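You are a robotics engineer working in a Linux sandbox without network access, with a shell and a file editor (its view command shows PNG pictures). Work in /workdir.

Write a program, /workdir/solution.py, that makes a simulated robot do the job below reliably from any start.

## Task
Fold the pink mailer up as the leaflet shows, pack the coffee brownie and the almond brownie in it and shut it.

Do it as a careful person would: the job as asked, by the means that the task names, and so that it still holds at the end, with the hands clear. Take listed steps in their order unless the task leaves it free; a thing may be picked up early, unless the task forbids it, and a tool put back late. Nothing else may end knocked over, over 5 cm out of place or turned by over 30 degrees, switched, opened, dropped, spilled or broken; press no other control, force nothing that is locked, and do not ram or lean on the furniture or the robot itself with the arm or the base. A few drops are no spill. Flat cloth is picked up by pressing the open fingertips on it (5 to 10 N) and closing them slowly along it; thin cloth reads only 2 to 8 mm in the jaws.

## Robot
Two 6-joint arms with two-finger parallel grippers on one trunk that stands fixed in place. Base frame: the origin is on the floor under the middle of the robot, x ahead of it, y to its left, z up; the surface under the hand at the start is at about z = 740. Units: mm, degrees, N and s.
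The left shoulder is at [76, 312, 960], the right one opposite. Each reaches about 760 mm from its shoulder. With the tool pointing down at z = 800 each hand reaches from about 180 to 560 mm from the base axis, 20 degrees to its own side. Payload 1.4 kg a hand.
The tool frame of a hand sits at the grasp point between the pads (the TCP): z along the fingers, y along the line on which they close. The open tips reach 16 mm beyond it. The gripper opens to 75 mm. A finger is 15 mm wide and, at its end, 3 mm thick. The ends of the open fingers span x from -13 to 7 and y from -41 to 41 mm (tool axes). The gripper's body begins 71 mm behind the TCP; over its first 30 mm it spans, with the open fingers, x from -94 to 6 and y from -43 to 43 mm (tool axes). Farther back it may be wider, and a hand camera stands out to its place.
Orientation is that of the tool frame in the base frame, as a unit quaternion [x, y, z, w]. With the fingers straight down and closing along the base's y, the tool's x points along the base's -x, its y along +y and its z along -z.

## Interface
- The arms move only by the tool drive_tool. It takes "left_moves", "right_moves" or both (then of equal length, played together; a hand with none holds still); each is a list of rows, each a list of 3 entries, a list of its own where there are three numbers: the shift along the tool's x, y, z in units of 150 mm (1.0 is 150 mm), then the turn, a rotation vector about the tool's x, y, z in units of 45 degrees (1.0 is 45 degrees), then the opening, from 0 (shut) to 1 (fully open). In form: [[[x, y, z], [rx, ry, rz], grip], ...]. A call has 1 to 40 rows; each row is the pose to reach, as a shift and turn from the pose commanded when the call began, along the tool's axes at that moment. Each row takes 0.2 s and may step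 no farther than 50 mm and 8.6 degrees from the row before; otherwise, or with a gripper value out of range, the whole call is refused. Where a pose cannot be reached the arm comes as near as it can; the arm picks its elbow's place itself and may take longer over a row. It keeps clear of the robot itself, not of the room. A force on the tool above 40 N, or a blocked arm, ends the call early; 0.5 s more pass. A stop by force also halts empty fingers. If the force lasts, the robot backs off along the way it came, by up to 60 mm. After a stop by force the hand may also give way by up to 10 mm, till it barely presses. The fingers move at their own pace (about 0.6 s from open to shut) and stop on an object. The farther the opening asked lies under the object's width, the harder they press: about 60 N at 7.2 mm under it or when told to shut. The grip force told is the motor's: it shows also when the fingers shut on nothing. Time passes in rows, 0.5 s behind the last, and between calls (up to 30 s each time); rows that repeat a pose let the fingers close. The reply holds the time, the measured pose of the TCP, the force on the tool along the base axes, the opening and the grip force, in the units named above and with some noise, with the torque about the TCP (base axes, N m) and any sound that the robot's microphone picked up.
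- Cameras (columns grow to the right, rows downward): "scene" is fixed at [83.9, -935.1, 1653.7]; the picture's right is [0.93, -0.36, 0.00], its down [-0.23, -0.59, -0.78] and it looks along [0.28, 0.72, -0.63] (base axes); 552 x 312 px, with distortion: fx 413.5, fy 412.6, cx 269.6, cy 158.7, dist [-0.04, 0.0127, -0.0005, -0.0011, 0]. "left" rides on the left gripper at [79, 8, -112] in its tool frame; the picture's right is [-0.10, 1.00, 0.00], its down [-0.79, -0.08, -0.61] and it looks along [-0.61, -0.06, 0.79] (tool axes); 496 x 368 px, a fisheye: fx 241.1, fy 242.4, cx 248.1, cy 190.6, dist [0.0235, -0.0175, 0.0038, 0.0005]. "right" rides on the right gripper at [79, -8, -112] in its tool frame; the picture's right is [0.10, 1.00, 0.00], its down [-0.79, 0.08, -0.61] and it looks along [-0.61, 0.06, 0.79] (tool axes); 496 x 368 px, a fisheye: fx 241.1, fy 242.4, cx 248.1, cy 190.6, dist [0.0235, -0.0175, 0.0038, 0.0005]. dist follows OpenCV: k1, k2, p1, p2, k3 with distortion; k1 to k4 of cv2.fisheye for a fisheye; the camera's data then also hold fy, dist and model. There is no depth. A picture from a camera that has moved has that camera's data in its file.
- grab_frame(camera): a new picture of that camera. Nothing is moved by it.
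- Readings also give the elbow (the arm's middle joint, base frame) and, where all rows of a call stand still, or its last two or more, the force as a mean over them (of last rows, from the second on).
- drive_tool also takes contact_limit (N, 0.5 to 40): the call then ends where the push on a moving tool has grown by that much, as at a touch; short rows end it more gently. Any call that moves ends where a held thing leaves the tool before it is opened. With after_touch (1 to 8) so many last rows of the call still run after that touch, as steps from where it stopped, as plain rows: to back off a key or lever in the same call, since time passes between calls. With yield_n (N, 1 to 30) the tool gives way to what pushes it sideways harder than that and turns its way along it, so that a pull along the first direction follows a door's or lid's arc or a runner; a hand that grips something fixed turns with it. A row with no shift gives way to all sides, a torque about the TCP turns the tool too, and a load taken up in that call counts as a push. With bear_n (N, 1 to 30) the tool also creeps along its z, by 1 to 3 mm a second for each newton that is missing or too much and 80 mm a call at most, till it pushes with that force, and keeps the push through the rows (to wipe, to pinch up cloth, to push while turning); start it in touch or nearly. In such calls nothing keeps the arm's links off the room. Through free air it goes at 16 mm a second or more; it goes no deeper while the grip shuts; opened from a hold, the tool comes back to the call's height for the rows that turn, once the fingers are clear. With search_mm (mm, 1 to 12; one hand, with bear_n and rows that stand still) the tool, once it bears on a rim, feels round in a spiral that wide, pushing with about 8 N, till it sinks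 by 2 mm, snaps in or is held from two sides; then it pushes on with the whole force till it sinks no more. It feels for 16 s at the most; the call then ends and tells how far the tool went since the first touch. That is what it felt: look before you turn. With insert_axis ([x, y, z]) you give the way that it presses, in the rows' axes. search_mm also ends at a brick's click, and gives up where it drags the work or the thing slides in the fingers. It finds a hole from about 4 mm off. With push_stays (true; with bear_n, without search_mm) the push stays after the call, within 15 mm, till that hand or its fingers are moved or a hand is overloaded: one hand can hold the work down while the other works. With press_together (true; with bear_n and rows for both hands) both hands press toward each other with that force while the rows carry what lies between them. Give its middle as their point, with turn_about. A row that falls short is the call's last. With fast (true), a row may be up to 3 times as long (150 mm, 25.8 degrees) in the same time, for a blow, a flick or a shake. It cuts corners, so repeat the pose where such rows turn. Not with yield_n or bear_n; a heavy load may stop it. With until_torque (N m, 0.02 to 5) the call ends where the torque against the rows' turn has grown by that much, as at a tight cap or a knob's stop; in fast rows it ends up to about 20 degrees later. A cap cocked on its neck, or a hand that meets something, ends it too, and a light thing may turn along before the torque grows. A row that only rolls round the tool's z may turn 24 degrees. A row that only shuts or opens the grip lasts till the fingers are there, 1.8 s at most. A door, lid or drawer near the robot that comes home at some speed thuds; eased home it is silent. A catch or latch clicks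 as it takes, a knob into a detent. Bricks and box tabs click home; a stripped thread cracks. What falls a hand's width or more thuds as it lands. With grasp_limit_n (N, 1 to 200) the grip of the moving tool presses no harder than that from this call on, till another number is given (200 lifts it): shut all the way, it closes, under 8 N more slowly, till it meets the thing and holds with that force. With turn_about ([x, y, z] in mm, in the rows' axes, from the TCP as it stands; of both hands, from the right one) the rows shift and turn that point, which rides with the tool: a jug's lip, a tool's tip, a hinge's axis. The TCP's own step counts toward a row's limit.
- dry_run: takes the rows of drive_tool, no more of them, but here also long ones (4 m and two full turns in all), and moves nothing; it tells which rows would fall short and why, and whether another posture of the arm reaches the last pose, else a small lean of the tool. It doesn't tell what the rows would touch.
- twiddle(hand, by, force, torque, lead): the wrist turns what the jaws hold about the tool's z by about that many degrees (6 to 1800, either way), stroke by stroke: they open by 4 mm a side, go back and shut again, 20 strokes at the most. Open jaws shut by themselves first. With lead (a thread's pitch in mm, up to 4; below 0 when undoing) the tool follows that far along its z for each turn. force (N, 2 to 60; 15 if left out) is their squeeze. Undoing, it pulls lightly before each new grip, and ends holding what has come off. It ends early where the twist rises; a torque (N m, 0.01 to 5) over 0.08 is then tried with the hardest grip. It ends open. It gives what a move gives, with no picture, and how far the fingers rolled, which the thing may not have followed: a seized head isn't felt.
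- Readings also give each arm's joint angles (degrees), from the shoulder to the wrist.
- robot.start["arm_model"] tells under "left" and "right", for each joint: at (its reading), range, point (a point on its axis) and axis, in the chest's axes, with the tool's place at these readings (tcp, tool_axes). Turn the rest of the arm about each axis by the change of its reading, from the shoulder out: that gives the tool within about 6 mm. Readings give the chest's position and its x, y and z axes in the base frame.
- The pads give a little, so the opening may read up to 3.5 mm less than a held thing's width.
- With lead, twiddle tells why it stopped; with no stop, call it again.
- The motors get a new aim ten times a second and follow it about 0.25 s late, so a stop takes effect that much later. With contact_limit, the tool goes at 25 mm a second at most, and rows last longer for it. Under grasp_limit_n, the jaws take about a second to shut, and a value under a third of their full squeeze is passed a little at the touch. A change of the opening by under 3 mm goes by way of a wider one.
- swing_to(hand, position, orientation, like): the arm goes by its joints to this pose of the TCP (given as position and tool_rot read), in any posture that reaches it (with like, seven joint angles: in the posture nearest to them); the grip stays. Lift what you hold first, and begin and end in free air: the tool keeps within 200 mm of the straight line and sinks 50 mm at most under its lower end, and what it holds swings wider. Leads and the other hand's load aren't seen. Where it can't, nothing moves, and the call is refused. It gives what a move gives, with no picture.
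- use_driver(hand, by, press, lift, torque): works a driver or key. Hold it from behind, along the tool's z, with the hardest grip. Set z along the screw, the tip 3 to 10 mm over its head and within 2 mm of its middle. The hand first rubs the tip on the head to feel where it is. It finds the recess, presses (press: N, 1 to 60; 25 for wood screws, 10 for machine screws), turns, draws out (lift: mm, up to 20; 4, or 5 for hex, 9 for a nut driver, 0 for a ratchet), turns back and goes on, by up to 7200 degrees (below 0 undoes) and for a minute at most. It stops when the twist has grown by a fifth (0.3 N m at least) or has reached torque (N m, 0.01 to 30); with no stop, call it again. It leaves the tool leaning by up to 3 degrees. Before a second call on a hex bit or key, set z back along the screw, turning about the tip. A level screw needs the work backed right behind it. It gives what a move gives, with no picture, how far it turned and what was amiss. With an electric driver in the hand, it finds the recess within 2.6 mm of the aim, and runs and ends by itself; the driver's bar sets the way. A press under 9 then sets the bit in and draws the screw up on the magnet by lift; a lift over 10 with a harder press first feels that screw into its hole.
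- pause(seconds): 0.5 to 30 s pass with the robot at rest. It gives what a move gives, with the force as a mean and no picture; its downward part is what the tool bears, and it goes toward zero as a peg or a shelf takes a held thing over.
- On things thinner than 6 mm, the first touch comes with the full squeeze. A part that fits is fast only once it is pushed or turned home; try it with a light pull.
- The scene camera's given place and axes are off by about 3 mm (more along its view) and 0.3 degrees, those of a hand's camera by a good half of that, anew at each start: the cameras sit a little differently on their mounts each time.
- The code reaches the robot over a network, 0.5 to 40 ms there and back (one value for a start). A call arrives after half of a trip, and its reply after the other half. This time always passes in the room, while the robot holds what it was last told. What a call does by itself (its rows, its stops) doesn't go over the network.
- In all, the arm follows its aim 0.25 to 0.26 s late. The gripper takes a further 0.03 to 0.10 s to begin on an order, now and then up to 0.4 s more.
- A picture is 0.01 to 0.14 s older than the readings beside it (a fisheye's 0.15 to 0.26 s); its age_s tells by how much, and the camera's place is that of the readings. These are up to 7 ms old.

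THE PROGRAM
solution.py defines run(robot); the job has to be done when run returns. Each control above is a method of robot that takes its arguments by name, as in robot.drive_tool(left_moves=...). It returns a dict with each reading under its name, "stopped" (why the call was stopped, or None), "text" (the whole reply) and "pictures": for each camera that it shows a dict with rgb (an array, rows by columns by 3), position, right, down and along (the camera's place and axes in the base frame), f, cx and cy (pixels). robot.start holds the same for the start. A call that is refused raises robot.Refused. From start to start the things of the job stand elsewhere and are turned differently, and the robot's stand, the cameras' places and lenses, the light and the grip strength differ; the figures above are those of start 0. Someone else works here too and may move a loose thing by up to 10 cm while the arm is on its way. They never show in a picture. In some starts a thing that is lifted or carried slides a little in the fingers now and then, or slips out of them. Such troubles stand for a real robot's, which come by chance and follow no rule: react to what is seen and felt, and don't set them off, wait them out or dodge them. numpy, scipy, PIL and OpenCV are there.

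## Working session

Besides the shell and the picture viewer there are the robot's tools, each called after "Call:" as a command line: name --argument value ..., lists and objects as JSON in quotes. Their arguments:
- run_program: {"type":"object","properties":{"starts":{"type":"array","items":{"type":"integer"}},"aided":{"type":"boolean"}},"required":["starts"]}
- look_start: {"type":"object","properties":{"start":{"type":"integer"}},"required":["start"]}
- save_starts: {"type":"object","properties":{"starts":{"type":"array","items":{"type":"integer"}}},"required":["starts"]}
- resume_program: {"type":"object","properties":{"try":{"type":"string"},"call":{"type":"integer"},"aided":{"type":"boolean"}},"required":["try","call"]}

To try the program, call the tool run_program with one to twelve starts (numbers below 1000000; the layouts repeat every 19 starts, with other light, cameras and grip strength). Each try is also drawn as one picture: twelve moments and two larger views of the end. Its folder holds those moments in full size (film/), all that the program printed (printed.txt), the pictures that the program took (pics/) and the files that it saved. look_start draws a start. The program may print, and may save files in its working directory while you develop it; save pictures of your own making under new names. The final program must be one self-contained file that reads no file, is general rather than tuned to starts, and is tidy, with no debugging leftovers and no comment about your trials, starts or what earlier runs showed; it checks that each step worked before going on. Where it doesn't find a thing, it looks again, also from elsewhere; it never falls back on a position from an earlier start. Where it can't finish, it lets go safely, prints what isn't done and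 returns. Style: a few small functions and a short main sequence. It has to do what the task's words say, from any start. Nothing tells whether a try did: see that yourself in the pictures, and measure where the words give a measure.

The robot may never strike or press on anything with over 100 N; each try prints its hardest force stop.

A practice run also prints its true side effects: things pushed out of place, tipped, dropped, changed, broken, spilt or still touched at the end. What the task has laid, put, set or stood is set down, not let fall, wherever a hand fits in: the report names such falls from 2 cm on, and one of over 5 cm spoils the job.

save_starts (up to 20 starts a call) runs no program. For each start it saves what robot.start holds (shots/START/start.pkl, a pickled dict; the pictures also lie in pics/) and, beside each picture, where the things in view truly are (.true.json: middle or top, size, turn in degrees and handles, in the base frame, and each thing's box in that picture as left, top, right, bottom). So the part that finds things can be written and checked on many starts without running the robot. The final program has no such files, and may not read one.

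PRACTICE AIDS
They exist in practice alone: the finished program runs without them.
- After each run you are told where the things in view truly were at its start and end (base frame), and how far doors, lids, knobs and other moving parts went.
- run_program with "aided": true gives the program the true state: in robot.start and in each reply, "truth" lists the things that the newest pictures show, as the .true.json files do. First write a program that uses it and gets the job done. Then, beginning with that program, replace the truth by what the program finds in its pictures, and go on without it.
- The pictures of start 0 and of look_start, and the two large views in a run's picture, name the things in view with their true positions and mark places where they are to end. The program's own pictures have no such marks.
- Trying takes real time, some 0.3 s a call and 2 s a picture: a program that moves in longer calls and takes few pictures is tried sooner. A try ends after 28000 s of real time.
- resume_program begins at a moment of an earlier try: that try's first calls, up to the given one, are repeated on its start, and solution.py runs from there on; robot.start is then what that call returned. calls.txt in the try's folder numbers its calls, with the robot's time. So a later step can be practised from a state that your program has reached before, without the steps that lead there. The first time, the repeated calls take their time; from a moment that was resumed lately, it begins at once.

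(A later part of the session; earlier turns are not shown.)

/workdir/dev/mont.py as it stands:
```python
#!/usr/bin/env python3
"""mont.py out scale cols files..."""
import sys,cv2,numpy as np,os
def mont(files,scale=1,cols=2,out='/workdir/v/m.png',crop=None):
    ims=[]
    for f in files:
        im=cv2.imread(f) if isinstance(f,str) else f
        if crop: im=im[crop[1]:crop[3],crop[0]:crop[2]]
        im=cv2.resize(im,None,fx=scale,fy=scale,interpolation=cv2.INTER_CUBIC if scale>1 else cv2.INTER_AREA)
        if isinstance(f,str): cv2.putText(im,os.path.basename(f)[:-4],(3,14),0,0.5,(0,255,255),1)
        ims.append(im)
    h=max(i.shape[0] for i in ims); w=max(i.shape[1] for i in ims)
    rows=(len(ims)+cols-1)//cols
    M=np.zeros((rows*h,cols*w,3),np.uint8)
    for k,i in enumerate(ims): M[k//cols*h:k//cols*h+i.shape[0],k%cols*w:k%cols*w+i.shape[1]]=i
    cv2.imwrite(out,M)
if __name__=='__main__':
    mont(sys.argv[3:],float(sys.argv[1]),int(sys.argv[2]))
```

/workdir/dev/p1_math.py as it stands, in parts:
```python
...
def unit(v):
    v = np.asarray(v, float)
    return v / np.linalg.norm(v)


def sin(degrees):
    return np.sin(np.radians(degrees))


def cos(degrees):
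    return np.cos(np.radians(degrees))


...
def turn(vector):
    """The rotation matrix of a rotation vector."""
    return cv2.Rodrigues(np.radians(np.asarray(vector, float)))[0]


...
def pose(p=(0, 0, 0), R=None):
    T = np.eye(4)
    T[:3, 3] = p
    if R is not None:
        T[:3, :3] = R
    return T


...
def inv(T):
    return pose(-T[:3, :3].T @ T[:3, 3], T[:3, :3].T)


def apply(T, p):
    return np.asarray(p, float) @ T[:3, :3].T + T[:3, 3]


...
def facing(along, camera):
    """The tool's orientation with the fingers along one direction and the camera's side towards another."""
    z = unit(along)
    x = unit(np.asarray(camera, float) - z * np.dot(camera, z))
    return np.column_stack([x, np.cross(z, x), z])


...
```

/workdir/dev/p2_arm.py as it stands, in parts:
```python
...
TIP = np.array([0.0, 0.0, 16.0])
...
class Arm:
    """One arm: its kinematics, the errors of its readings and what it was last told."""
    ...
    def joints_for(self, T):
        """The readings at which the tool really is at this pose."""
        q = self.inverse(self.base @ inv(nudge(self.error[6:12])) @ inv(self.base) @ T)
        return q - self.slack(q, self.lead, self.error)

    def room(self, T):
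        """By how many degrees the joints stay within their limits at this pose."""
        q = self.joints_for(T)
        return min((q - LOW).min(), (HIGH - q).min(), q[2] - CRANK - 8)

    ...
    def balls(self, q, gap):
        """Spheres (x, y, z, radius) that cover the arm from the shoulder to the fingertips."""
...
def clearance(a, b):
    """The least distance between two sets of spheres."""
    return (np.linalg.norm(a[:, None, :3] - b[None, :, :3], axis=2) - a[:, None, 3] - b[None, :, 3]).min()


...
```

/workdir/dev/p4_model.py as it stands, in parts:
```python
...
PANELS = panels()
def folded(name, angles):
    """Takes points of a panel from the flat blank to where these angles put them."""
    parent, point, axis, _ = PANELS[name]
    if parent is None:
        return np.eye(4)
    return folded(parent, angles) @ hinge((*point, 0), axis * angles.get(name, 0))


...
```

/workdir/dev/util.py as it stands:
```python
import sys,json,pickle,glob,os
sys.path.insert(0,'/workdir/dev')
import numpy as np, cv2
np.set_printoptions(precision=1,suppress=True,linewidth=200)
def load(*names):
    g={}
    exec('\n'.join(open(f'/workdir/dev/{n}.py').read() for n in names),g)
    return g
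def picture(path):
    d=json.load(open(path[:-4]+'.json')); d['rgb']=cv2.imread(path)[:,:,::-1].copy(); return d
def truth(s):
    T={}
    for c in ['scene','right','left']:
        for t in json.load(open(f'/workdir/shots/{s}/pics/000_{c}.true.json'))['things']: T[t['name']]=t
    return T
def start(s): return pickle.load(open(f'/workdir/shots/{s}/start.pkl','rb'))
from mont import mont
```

```bash
cd /workdir
cat > dev/geo.py <<'E'
"""design helpers: hand surface points against the card's panels"""
import sys,pickle; sys.path.insert(0,'/workdir/dev')
from util import *
G=load('p1_math','p2_arm','p3_cam','p4_model'); globals().update(G)
def thick(z): return np.interp(-z,[-16,0,20,40,60],[3,5,11.5,21,32])
def hand_points(gap):
    P=[];N=[]
    for z in np.arange(16,-61,-4.):
        lo=np.interp(-z,[-16,38,53],[-8,-60,-100])
        for x in np.linspace(4,lo,max(3,int((4-lo)/6))):
            for s in(1,-1):
                for y in(0,thick(z)): P.append((x,s*(gap/2+y),z)); N.append('finger')
    for x in np.arange(-100,5,8.):
        for y in np.linspace(-48,48,13):
            for z in(-60,-80,-100):
                P.append((x,y,z)); N.append('body')
    for a in range(0,360,30):
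        for z in range(-100,-200,-15): P.append((-44+30*cos(a),30*sin(a),z)); N.append('motor')
    for x in(64,80,96):
        for y in(-18,0,18):
            for z in(-102,-118,-134): P.append((x,y,z)); N.append('cam')
    for x in range(4,64,8): P.append((x,0,-121)); N.append('cam')
    return np.array(P,float),np.array(N)
def panel_dist(name,angles,P):
    q=apply(inv(folded(name,angles)),P); o=np.array(PANELS[name][3],float); a=o; b=np.roll(o,-1,0); e=b-a
    d=q[:,None,:2]-a; t=np.clip((d*e).sum(2)/(e*e).sum(1),0,1); dd=np.linalg.norm(d-t[...,None]*e,axis=2).min(1)
    cross=((a[:,1]>q[:,None,1])!=(b[:,1]>q[:,None,1]))&(q[:,None,0]<a[:,0]+(q[:,None,1]-a[:,1])*e[:,0]/(e[:,1]+1e-12))
    return np.hypot(np.where(cross.sum(1)%2,0,dd),q[:,2])-1.5
def near(T,gap,angles,skip=(),limit=10):
    """T in the box frame"""
    P,N=hand_points(gap); P=apply(T,P); out={}
    for n in PANELS:
        if n in skip: continue
        d=panel_dist(n,angles,P)
        if d.min()<limit: out[n if isinstance(n,str) else n[0]+('R' if n[1]>0 else 'L')]=f'{N[d.argmin()]}{d.min():.0f}'
    m=(N!='finger')|(hand_points(gap)[0][:,2]<-5)
    if P[m,2].min()<limit: out['table']=f'{N[m][P[m,2].argmin()]}{P[m,2].min()+1.5:.0f}'
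    return out
ST=start(17); L,R=Arm(ST,'left'),Arm(ST,'right')
def box_at(x,y,yaw): return pose([x,y,741.5],turn(Z*(yaw-90)))
def tool(p,along,camera,tip=TIP):
    Rm=facing(along,camera); return pose(np.asarray(p,float)-Rm@np.asarray(tip,float),Rm)
def trunk(arm,T,gap=0):
    A=arm.balls(arm.joints_for(T),gap)[7:]; return (np.linalg.norm(np.maximum(0,abs(A[:,:3]-[10,0,820])-[150,445,35]),axis=1)-A[:,3]).min()
E
cat > /tmp/t2.py <<'E'
import sys; sys.path.insert(0,'/workdir/dev')
from geo import *
for gam,u,r in[(35,138,38),(40,140,36),(30,135,42)]:
    T0=tool((u,61.5+r,0),-X*cos(gam)-Y*sin(gam),X)
    print('gamma',gam)
    for th in(35,45,60,90,120,140,148):
        A={'back':th}; T=folded('back',A)@T0
        print(th,near(T,3,A,[('back ear',1)]),[(yaw,round(R.room(box_at(400,y,yaw)@T)),round(trunk(R,box_at(400,y,yaw)@T))) for y in(0,) for yaw in(0,-10,-20,-30)])
E
python3 /tmp/t2.py
```

```text
gamma 35
35 {'wingR': 'finger-0', 'table': 'cam2'} [(0, -36, 194), (-10, -28, 195), (-20, 10, 217), (-30, 15, 163)]
45 {'wingR': 'finger-0', 'table': 'cam8'} [(0, -28, 202), (-10, -3, 250), (-20, 20, 211), (-30, 19, 158)]
60 {'wingR': 'finger-0'} [(0, -2, 252), (-10, 26, 255), (-20, 25, 202), (-30, 26, 149)]
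90 {'wingR': 'finger0'} [(0, 30, 248), (-10, 33, 211), (-20, 37, 170), (-30, 23, 123)]
120 {'wingR': 'finger-0'} [(0, 34, 153), (-10, 23, 103), (-20, 13, 64), (-30, 6, 42)]
140 {'wingR': 'finger-0', 'table': 'cam5'} [(0, 16, 70), (-10, -5, 24), (-20, -21, -8), (-30, -28, -13)]
148 {'wingR': 'finger-0', 'innerR': 'body-1', 'table': 'cam1'} [(0, -2, 44), (-10, -22, -2), (-20, -36, -37), (-30, -40, -38)]
gamma 40
35 {'wingR': 'body-1', 'table': 'cam9'} [(0, -36, 195), (-10, -29, 196), (-20, 2, 225), (-30, 18, 171)]
45 {'wingR': 'body-1'} [(0, -28, 203), (-10, -9, 239), (-20, 22, 219), (-30, 22, 164)]
60 {'wingR': 'body-1'} [(0, -5, 247), (-10, 24, 260), (-20, 29, 207), (-30, 30, 154)]
90 {'wingR': 'body-2'} [(0, 35, 248), (-10, 38, 212), (-20, 39, 175), (-30, 26, 127)]
120 {'wingR': 'body-2'} [(0, 35, 153), (-10, 23, 108), (-20, 14, 74), (-30, 7, 54)]
140 {'wingR': 'body-1'} [(0, 15, 67), (-10, -2, 25), (-20, -15, 0), (-30, -19, -4)]
148 {'wingR': 'body-2', 'innerR': 'body1', 'table': 'body4'} [(0, -3, 38), (-10, -20, -4), (-20, -31, -31), (-30, -32, -30)]
gamma 30
35 {'wingR': 'finger3', 'table': 'cam-3'} [(0, -36, 193), (-10, -26, 194), (-20, 14, 211), (-30, 12, 158)]
45 {'wingR': 'finger3', 'table': 'cam1'} [(0, -28, 200), (-10, 3, 258), (-20, 16, 206), (-30, 16, 154)]
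60 {'wingR': 'finger3', 'table': 'cam8'} [(0, 0, 256), (-10, 21, 251), (-20, 21, 198), (-30, 23, 146)]
90 {'wingR': 'finger3'} [(0, 25, 248), (-10, 28, 211), (-20, 33, 158), (-30, 21, 109)]
120 {'wingR': 'finger3', 'table': 'cam8'} [(0, 28, 153), (-10, 23, 99), (-20, 12, 56), (-30, -1, 30)]
140 {'wingR': 'finger3', 'table': 'cam-1'} [(0, 16, 74), (-10, -7, 23), (-20, -26, -14), (-30, -37, -22)]
148 {'wingR': 'finger3', 'innerR': 'body-1', 'table': 'cam-4'} [(0, -1, 50), (-10, -23, 1), (-20, -40, -38), (-30, -47, -42)]/workdir/dev/geo.py:26: RuntimeWarning: invalid value encountered in divide
  d=q[:,None,:2]-a; t=np.clip((d*e).sum(2)/(e*e).sum(1),0,1); dd=np.linalg.norm(d-t[...,None]*e,axis=2).min(1)
```

```bash
cd /workdir
sed -i 's/(e\*e).sum(1),0,1)/((e*e).sum(1)+1e-9),0,1)/' dev/geo.py
cat >> dev/geo.py <<'E'
def aimed(lean,yaw,cam=-Y):
    """hand's top leans towards +u by lean, then the whole hand is yawed about z"""
    Rm=turn(Z*yaw); return Rm@np.array([-sin(lean),0,-cos(lean)]),Rm@np.asarray(cam,float)
def mir(T): return np.diag([-1.,1,1,1])@T@np.diag([1.,-1,1,1])
def lean(u,v): return unit([-np.tan(np.radians(u)),-np.tan(np.radians(v)),-1])
def both(box,TL,TR,gl=0,gr=0): return clearance(L.balls(L.joints_for(box@TL),gl),R.balls(R.joints_for(box@TR),gr))
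E
cat > /tmp/t2.py <<'E'
import sys; sys.path.insert(0,'/workdir/dev')
from geo import *
for ln,yaw in[(52,0),(52,-15),(55,-25)]:
    print('lean',ln,'yaw',yaw)
    for th,r,u in[(15,92,150),(15,92,120),(30,92,100),(45,90,88),(60,85,80),(75,75,76),(90,62,74),(110,50,72),(130,46,70),(150,46,70),(167,46,70)]:
        A={'back':th}; p=apply(folded('back',A),(u,61.5+r,-3)); p[2]=max(p[2]-(14 if u>110 else 0),3)
        T=tool(p,*aimed(ln,yaw),(4,0,16))
        TL=mir(tool((35,-45,1.5),lean(28,-22),X))
        print(th,near(T,0,A,limit=6),[round(R.room(box_at(x,0,yw)@T)) for x in(384,410) for yw in(0,-10)],round(both(box_at(400,0,0),TL,T)),near(TL,0,A,['floor'],6) if yaw==0 else '')
print(L.room(box_at(400,0,0)@TL),trunk(L,box_at(384,0,0)@TL))
E
python3 /tmp/t2.py
```

```text
lean 52 yaw 0
15 {} [18, 34, -8, 34] 244 {}
15 {'wingR': 'finger-1'} [22, 34, -8, 34] 232 {}
30 {'wingR': 'finger-1'} [30, 35, 2, 35] 208 {}
45 {'lid': 'finger-0', 'wingR': 'finger-1'} [34, 35, 22, 35] 190 {}
60 {'lid': 'finger-1', 'wingR': 'finger-1'} [34, 36, 34, 36] 174 {}
75 {'lid': 'finger-1', 'wingR': 'finger-1'} [34, 37, 34, 36] 157 {}
90 {'back': 'finger2', 'lid': 'finger2', 'wingR': 'finger1'} [34, 37, 34, 37] 144 {}
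110 {'back': 'finger1', 'lid': 'finger6', 'back earR': 'finger5'} [34, 37, 34, 37] 133 {}
130 {'back': 'finger-0'} [35, 38, 34, 38] 123 {'lid': 'body-1', 'tuck': 'body-1', 'wingL': 'body2'}
150 {'back': 'finger-1'} [35, 38, 34, 38] 117 {'lid': 'body-1', 'tuck': 'body-1', 'wingL': 'cam4'}
167 {'back': 'finger-1'} [35, 38, 35, 38] 115 {'lid': 'finger-1', 'tuck': 'body3'}
lean 52 yaw -15
15 {} [35, 38, 35, 38] 227 
15 {'wingR': 'finger0'} [37, 40, 37, 40] 201 
30 {'wingR': 'finger-1'} [38, 41, 37, 41] 175 
45 {'lid': 'finger0', 'wingR': 'finger-1'} [38, 42, 38, 42] 158 
60 {'lid': 'finger-1', 'wingR': 'finger-1'} [39, 43, 39, 43] 143 
75 {'lid': 'finger-1', 'wingR': 'finger-1'} [39, 44, 39, 44] 133 
90 {'back': 'finger-0', 'lid': 'finger-1', 'wingR': 'finger-1'} [40, 45, 39, 45] 126 
110 {'back': 'finger-1', 'lid': 'finger2', 'back earR': 'finger-1', 'wingR': 'finger2'} [40, 45, 40, 45] 119 
130 {'back': 'finger-0', 'back earR': 'finger3', 'wingR': 'cam1'} [40, 42, 40, 46] 115 
150 {'back': 'finger-1'} [41, 39, 40, 46] 114 
167 {'back': 'finger-1'} [41, 38, 40, 45] 114 
lean 55 yaw -25
15 {} [37, 41, 37, 41] 207 
15 {'wingR': 'finger3'} [39, 43, 39, 43] 181 
30 {'wingR': 'finger-1'} [40, 45, 40, 45] 156 
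45 {'lid': 'finger0', 'wingR': 'finger-1'} [41, 47, 41, 47] 138 
60 {'lid': 'finger-1', 'wingR': 'finger-1'} [42, 48, 42, 48] 124 
75 {'lid': 'finger-1', 'wingR': 'finger-1'} [43, 44, 42, 49] 114 
90 {'back': 'finger-1', 'lid': 'finger-1', 'back earR': 'finger5', 'wingR': 'finger-1'} [43, 39, 43, 46] 109 
110 {'back': 'finger-1', 'lid': 'finger-1', 'back earR': 'finger-1', 'wingR': 'finger-1'} [44, 35, 43, 42] 102 
130 {'back': 'finger-1', 'lid': 'finger4', 'back earR': 'finger-1', 'wingR': 'finger4'} [44, 33, 44, 39] 99 
150 {'back': 'finger-1', 'back earR': 'finger3', 'wingR': 'cam-1'} [41, 30, 44, 37] 99 
167 {'back': 'finger-1'} [40, 30, 44, 36] 99 
38.11802958735379 81.4438889034098
```

```bash
cd /workdir; ls dev; cat dev/p1_math.py dev/p2_arm.py
```

```text
a_balls.py
a_err.py
a_fric.py
a_grip.py
a_ident.py
a_outl.py
a_views.py
bot0.py
cam.py
draw.py
dry.py
e1.py
e2.py
e3.py
e4.py
e5.py
e6.py
e7.py
e8.py
e9.py
e_ident.py
e_views.py
geo.py
harness.py
kin.py
last.sh
mk.py
mont.py
outl0.py
p1_math.py
p2_arm.py
p3_cam.py
p4_model.py
p5_see.py
rect0.py
t_arm.py
util.py
"""Folds the mailer blank into a box, packs both brownies and shuts the lid. Units: mm, degrees, N."""
import cv2
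import numpy as np
from scipy.spatial.transform import Rotation

X, Y, Z = np.eye(3)


class NotDone(Exception):
    """A step of the job could not be finished."""


# ---------------------------------------------------------------- poses

def unit(v):
    v = np.asarray(v, float)
    return v / np.linalg.norm(v)


def sin(degrees):
    return np.sin(np.radians(degrees))


def cos(degrees):
    return np.cos(np.radians(degrees))


def heading(v):
    return np.degrees(np.arctan2(v[1], v[0]))


def wrap(degrees):
    return (degrees + 180) % 360 - 180


def turn(vector):
    """The rotation matrix of a rotation vector."""
    return cv2.Rodrigues(np.radians(np.asarray(vector, float)))[0]


def turn_of(R):
    return Rotation.from_matrix(R).as_rotvec(degrees=True)


def pose(p=(0, 0, 0), R=None):
    T = np.eye(4)
    T[:3, 3] = p
    if R is not None:
        T[:3, :3] = R
    return T


def nudge(x):
    return pose(x[:3], turn(x[3:6]))


def inv(T):
    return pose(-T[:3, :3].T @ T[:3, 3], T[:3, :3].T)


def apply(T, p):
    return np.asarray(p, float) @ T[:3, :3].T + T[:3, 3]


def hinge(point, vector):
    R = turn(vector)
    return pose(np.asarray(point, float) - R @ np.asarray(point, float), R)


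def apart(A, B):
    """The shift and the turn that lead from pose A to pose B."""
    return np.r_[B[:3, 3] - A[:3, 3], turn_of(B[:3, :3] @ A[:3, :3].T)]


def between(A, B, share):
    d = share * apart(A, B)
    return pose(A[:3, 3] + d[:3], turn(d[3:]) @ A[:3, :3])


def facing(along, camera):
    """The tool's orientation with the fingers along one direction and the camera's side towards another."""
    z = unit(along)
    x = unit(np.asarray(camera, float) - z * np.dot(camera, z))
    return np.column_stack([x, np.cross(z, x), z])


def slopes(function, x, step=0.01):
    """A function's value and its derivatives."""
    value = function(x)
    return value, np.array([(function(x + step * e) - value) / step for e in np.eye(len(x))]).T


# ---------------------------------------------------------------- arms

SHOULDER, UPPER, FORE, CRANK, WRIST = 20.0, 264.0, 252.25, 13.772, 73.8
WRIST_IN_TOOL = np.array([-44.0, 0.0, -166.55])
TIP = np.array([0.0, 0.0, 16.0])
LOW = np.array([-148, -88, 2, -88, 2, -118]) + 3.0
HIGH = np.array([173, 118, 175, 88, 178, 118]) - 3.0
FRICTION = np.array([0.25, 0.95, 0.75, 0.55, 0.55, 0.55])
STIFFNESS = np.array([80, 80, 80, 10, 10, 10]) * 1000 * np.pi / 180
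ERROR_SPREAD = np.r_[[2.5] * 6, 15, 15, 5, 0.7, 0.7, 0.7, 1.2, 1.2, 1.2, 0.2, 0.2, 0.2, 0.3, 0.3, 0.3, [0.15] * 6]
HAND = np.array([(-44, 0, -135, 32), (-44, 0, -108, 32), (80, 0, -118, 19), (45, 0, -121, 9), (15, 0, -121, 9)]
                + [(x, y, -83, 17) for x in (-84, -60, -36, -10) for y in (-36, -12, 12, 36)], float)
FINGER = np.array([(1.5, 1, 14.5, 1.8), (-6, 1, 14.5, 1.8), (1, 2, 4, 2.5), (-15, 2, 4, 2.5), (0, 3.5, -9, 4), (-13, 3.5, -9, 4),
                   (-26, 3.5, -9, 4), (-3, 6.5, -24, 7), (-20, 6.5, -24, 7), (-36, 6.5, -24, 7), (-6, 11, -42, 11),
                   (-27, 11, -42, 11), (-48, 11, -42, 11), (-8, 17, -60, 13), (-34, 17, -60, 13), (-60, 15, -58, 13), (-86, 12, -62, 12)])
FLIP = np.diag([-1.0, 1.0, -1.0])


def loads(q):
    """The shares of their greatest weight that the three pitch joints bear."""
    hand = 1.7 * sin(q[1] + q[2] + q[3])
    fore = hand + 5.2 * sin(q[1] + q[2] - CRANK)
    return np.array([(fore + 8.5 * sin(q[1])) / 12, fore / 6, hand / 1.7])


class Arm:
    """One arm: its kinematics, the errors of its readings and what it was last told."""

    def __init__(self, start, name):
        self.name, self.side = name, 1 if name == "right" else -1
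        chest = pose(start["chest position"], Rotation.from_matrix(np.array(start["chest axes"]).T).as_matrix())
        self.base = chest @ pose([60, -300 * self.side, 0])
        self.mirror = np.diag([1.0, self.side, 1.0, 1.0])
        self.error = np.zeros(len(ERROR_SPREAD))
        self.sights = []
        self.lead, self.drag, self.push, self.grip = np.zeros(6), np.zeros((2, 6)), np.zeros(3), 1.0
        self.command, self.point = None, TIP
        self.read(start)
        self.q = self.angles.copy()

    def read(self, reply):
        self.reading = pose(reply[self.name + "_position"], Rotation.from_quat(reply[self.name + "_tool_rot"]).as_matrix())
        self.angles = self.inverse(self.reading)
        self.gap = reply[self.name + "_finger_gap"]
        self.force = np.array(reply[self.name + "_contact_force"])

    def rest(self):
        self.command, self.q, self.lead, self.push = self.reading, self.angles, np.zeros(6), np.zeros(3)

    def forward(self, q):
        pitch, fore = q[1] + q[2] + q[3] - 180, q[1] + q[2] - CRANK
        out = SHOULDER + UPPER * sin(q[1]) + FORE * sin(fore) - WRIST * sin(pitch)
        up = UPPER * cos(q[1]) + FORE * cos(fore) - WRIST * cos(pitch)
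        R = turn(Z * q[0]) @ turn(Y * pitch) @ turn(X * (90 - q[4])) @ turn(Z * -q[5]) @ FLIP
        T = pose(np.array([out * cos(q[0]), out * sin(q[0]), up]) - R @ WRIST_IN_TOOL, R)
        return self.base @ self.mirror @ T @ self.mirror

    def inverse(self, T):
        """The joint angles for a pose as it is read; they may lie beyond the limits."""
        T = self.mirror @ inv(self.base) @ T @ self.mirror
        wrist = apply(T, WRIST_IN_TOOL)
        swing = heading(wrist)
        M = turn(Z * -swing) @ T[:3, :3] @ FLIP
        pitch, lean = np.degrees([np.arctan2(M[0, 2], M[2, 2]), np.arcsin(np.clip(-M[1, 2], -1, 1))])
        out = np.hypot(*wrist[:2]) - SHOULDER + WRIST * sin(pitch)
        up = wrist[2] + WRIST * cos(pitch)
        bend = np.degrees(np.arccos(np.clip((out ** 2 + up ** 2 - UPPER ** 2 - FORE ** 2) / (2 * UPPER * FORE), -1, 1)))
        raised = heading([up, out]) - heading([UPPER + FORE * cos(bend), FORE * sin(bend)])
        elbow = bend + CRANK
        return np.array([swing, raised, elbow, pitch + 180 - raised - elbow, 90 - lean, -heading([M[1, 1], M[1, 0]])])

    def slack(self, q, lead, error):
        return error[:6] + np.r_[0, error[18:21] * loads(q), 0, 0] + error[21:27] * lead

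    def truly(self, q, lead=None, error=None):
        """Where the tool really is when the joints read q."""
        error = self.error if error is None else error
        slack = self.slack(q, self.lead if lead is None else lead, error)
        return self.base @ nudge(error[6:12]) @ inv(self.base) @ self.forward(q + slack)

    def joints_for(self, T):
        """The readings at which the tool really is at this pose."""
        q = self.inverse(self.base @ inv(nudge(self.error[6:12])) @ inv(self.base) @ T)
        return q - self.slack(q, self.lead, self.error)

    def room(self, T):
        """By how many degrees the joints stay within their limits at this pose."""
        q = self.joints_for(T)
        return min((q - LOW).min(), (HIGH - q).min(), q[2] - CRANK - 8)

    @property
    def aim(self):
        return self.truly(self.q)

    @property
    def place(self):
        return self.truly(self.angles)

    def balls(self, q, gap):
        """Spheres (x, y, z, radius) that cover the arm from the shoulder to the fingertips."""
        T = self.truly(q)
        shift = T @ inv(self.forward(q))
        pitch, fore = q[1] + q[2] + q[3], q[1] + q[2] - CRANK
        shoulder = np.array([SHOULDER, 0, 0])
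        elbow = shoulder + UPPER * np.array([sin(q[1]), 0, cos(q[1])])
        knuckle = elbow + FORE * np.array([sin(fore), 0, cos(fore)])
        wrist = knuckle + WRIST * np.array([sin(pitch), 0, cos(pitch)])
        crook = elbow + 60 * np.array([-cos(q[1] + q[2]), 0, sin(q[1] + q[2])])
        links = np.vstack([np.linspace(shoulder, elbow, 7), np.linspace(crook, knuckle, 8),
                           wrist + np.outer([0, 45, 75], [-cos(pitch), 0, sin(pitch)])])
        links = apply(shift @ self.base @ self.mirror @ pose(R=turn(Z * q[0])), links)
        fingers = [FINGER[:, :3] * [1, s, 1] + [0, s * gap / 2, 0] for s in (1, -1)]
        return np.c_[np.vstack([links, apply(T, np.vstack([HAND[:, :3], *fingers]))]),
                     np.r_[[38] * 6, 48, 46, [32] * 6, 42, 36, 36, 34, HAND[:, 3], FINGER[:, 3], FINGER[:, 3]]]

    def camera_pose(self, q, lead, mount, error):
        return self.truly(q, lead, error) @ mount @ nudge(error[12:18])

    def calibrate(self):
        """Fits the errors of the readings to the camera poses that were seen."""
        def misfit(x):
            rows = [weight @ apart(np.eye(4), inv(seen) @ self.camera_pose(q, lead, mount, x))
                    for q, lead, mount, seen, weight in self.sights]
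            return np.concatenate(rows + [x / ERROR_SPREAD])

        for _ in range(3):
            value, J = slopes(misfit, self.error)
            self.error = self.error - np.linalg.lstsq(J, value, rcond=None)[0]

    def row(self, q, grip, push, point):
        """The next commanded pose: it leads the joints by their friction and by the force that is asked."""
        self.lead = np.clip(self.lead + (q - self.q) / 0.15, -1, 1)
        self.q, self.grip, self.push, self.point = q, grip, push, point
        told = q + self.lead * FRICTION * np.r_[1, 0.6 + 0.7 * loads(q)[0], 1, 1, 1, 1]
        told = told + (self.drag[0] * (1 - self.lead) + self.drag[1] * (1 + self.lead)) / 2
        if push.any():
            told = told + slopes(lambda a: apply(self.forward(a), point), q)[1].T @ push * 180 / np.pi / STIFFNESS
        return self.forward(np.clip(told, LOW - 2, HIGH + 2))

    def learn(self, moved):
        """Takes what is left of a free move as friction, and leads each joint towards its aim again."""
        short = self.q - self.angles
        for j in np.flatnonzero((moved * self.lead > 0.1) | (short * self.lead > 0.1)):
            if abs(self.lead[j]) > 0.9:
                way = int(self.lead[j] > 0)
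                self.drag[way, j] = np.clip(self.drag[way, j] + 0.8 * short[j], -1, 1)
        self.lead = np.where(abs(short) > 0.2, np.sign(short), self.lead)


def clearance(a, b):
    """The least distance between two sets of spheres."""
    return (np.linalg.norm(a[:, None, :3] - b[None, :, :3], axis=2) - a[:, None, 3] - b[None, :, 3]).min()


class Path:
    """The rows of one arm, built up from where it was last sent."""

    def __init__(self, arm):
        self.arm, self.rows = arm, []
        self.T, self.q, self.grip, self.push, self.point = arm.aim, arm.q, arm.grip, arm.push, arm.point

    def add(self, q):
        self.q = np.clip(q, LOW, HIGH)
        self.rows.append((self.q, self.grip, self.push, self.point))

    def to(self, goal=None, pace=30.0, push=None, point=None, rows=1):
        """A straight move, at so many mm a row, while the force at a point of the tool changes to the one given."""
        start, first = self.T, self.push
        self.point = self.point if point is None else np.asarray(point, float)
        goal = start if goal is None else goal
        push = first if push is None else np.asarray(push, float)
        d = apart(start, goal)
        n = int(np.ceil(max(rows, np.linalg.norm(d[:3]) / pace, np.linalg.norm(d[3:]) / min(6, pace / 2.5),
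                            np.linalg.norm(push - first) / 3) - 1e-6))
        for i in range(1, n + 1):
            self.push = first + (push - first) * i / n
            self.add(self.arm.joints_for(between(start, goal, i / n)))
        self.T = goal
        return self

    def by(self, shift, **how):
        return self.to(pose(shift) @ self.T, **how)

    def through(self, poses, **how):
        for T in poses:
            self.to(T, **how)
        return self

    def swing(self, goal):
        """A move by the joints, which never sinks under its lower end."""
        first, last = self.q, np.clip(self.arm.joints_for(goal), LOW, HIGH)
        trail = [self.arm.truly(first + (last - first) * s) for s in np.linspace(0, 1, 9)]
        steps = np.array([apart(a, b) for a, b in zip(trail, trail[1:])]).reshape(8, 2, 3)
        n = int(8 * (np.linalg.norm(steps, axis=2) / [34, 6]).max()) + 1
        for i in range(1, n + 1):
            T = self.arm.truly(first + (last - first) * i / n)
            T[2, 3] = max(T[2, 3], min(self.T[2, 3], goal[2, 3]))
            self.add(self.arm.joints_for(T))
        self.T = goal
        return self

    def jaws(self, gap, rows=0):
        self.grip = float(np.clip(gap / 75, 0, 1))
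        return self.wait(rows)

    def wait(self, rows):
        for _ in range(rows):
            self.add(self.q)
        return self


class Hands:
    """Both arms, and the calls that move them."""

    def __init__(self, robot):
        self.robot = robot
        self.left, self.right = Arm(robot.start, "left"), Arm(robot.start, "right")
        self.both = (self.left, self.right)

    def heed(self, reply):
        self.reply = reply
        for arm in self.both:
            arm.read(reply)

    def anchor(self, arm):
        """Sends an arm to where it is, so that its commanded pose is known again."""
        arm.rest()
        self.heed(self.robot.swing_to(hand=arm.name, position=arm.command[:3, 3].tolist(),
                                      orientation=Rotation.from_matrix(arm.command[:3, :3]).as_quat().tolist()))

    def play(self, *paths, **options):
        """Runs the paths side by side; False where they were cut short."""
        count = max(len(path.rows) for path in paths)
        poses = {}
        for path in paths:
            if path.arm.command is None:
                self.anchor(path.arm)
            poses[path.arm] = [(path.arm.row(*row), row[1]) for row in path.wait(count - len(path.rows)).rows]
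        rows, last = [], {arm: arm.command for arm in poses}
        for i in range(count):
            steps = [apart(last[arm], poses[arm][i][0]).reshape(2, 3) for arm in poses]
            n = int((np.linalg.norm(steps, axis=2) / [47, 7]).max()) + 1
            rows += [{arm: (between(last[arm], poses[arm][i][0], k / n), poses[arm][i][1]) for arm in poses}
                     for k in range(1, n + 1)]
            last = {arm: poses[arm][i][0] for arm in poses}
        while rows:
            moves = {arm.name + "_moves": [] for arm in poses}
            while rows and all(len(m) < 40 and (not m or np.linalg.norm(m[-1][1]) < 2.3) for m in moves.values()):
                last = rows.pop(0)
                for arm, (T, grip) in last.items():
                    D = inv(arm.command) @ T
                    moves[arm.name + "_moves"].append([(D[:3, 3] / 150).tolist(), (turn_of(D[:3, :3]) / 45).tolist(), grip])
            for arm in poses:
                arm.command = last[arm][0]
            self.heed(self.robot.drive_tool(**moves, **options))
            if self.reply["stopped"]:
                for arm in self.both:
                    arm.rest()
                return False
            if "out of reach" in self.reply["text"]:
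                for arm in poses:
                    arm.command = None
                raise NotDone("an arm could not follow its path")
        return True

    def place(self, *paths, within=1.5):
        """Runs free moves and corrects their ends by the readings."""
        for _ in range(4):
            before = [path.arm.angles for path in paths]
            if not self.play(*[path.wait(2) for path in paths]):
                return False
            off = [path.arm for path in paths if np.linalg.norm(apart(path.arm.place, path.arm.aim)[:3]) > within]
            for path, angles in zip(paths, before):
                lead = path.arm.lead
                path.arm.learn(path.arm.angles - angles)
                if path.arm not in off:
                    path.arm.lead = lead
            if not off:
                break
            paths = [Path(arm) for arm in off]
        return True

    def look(self, name):
        return Camera(self.robot.grab_frame(camera=name)["pictures"][name])
```

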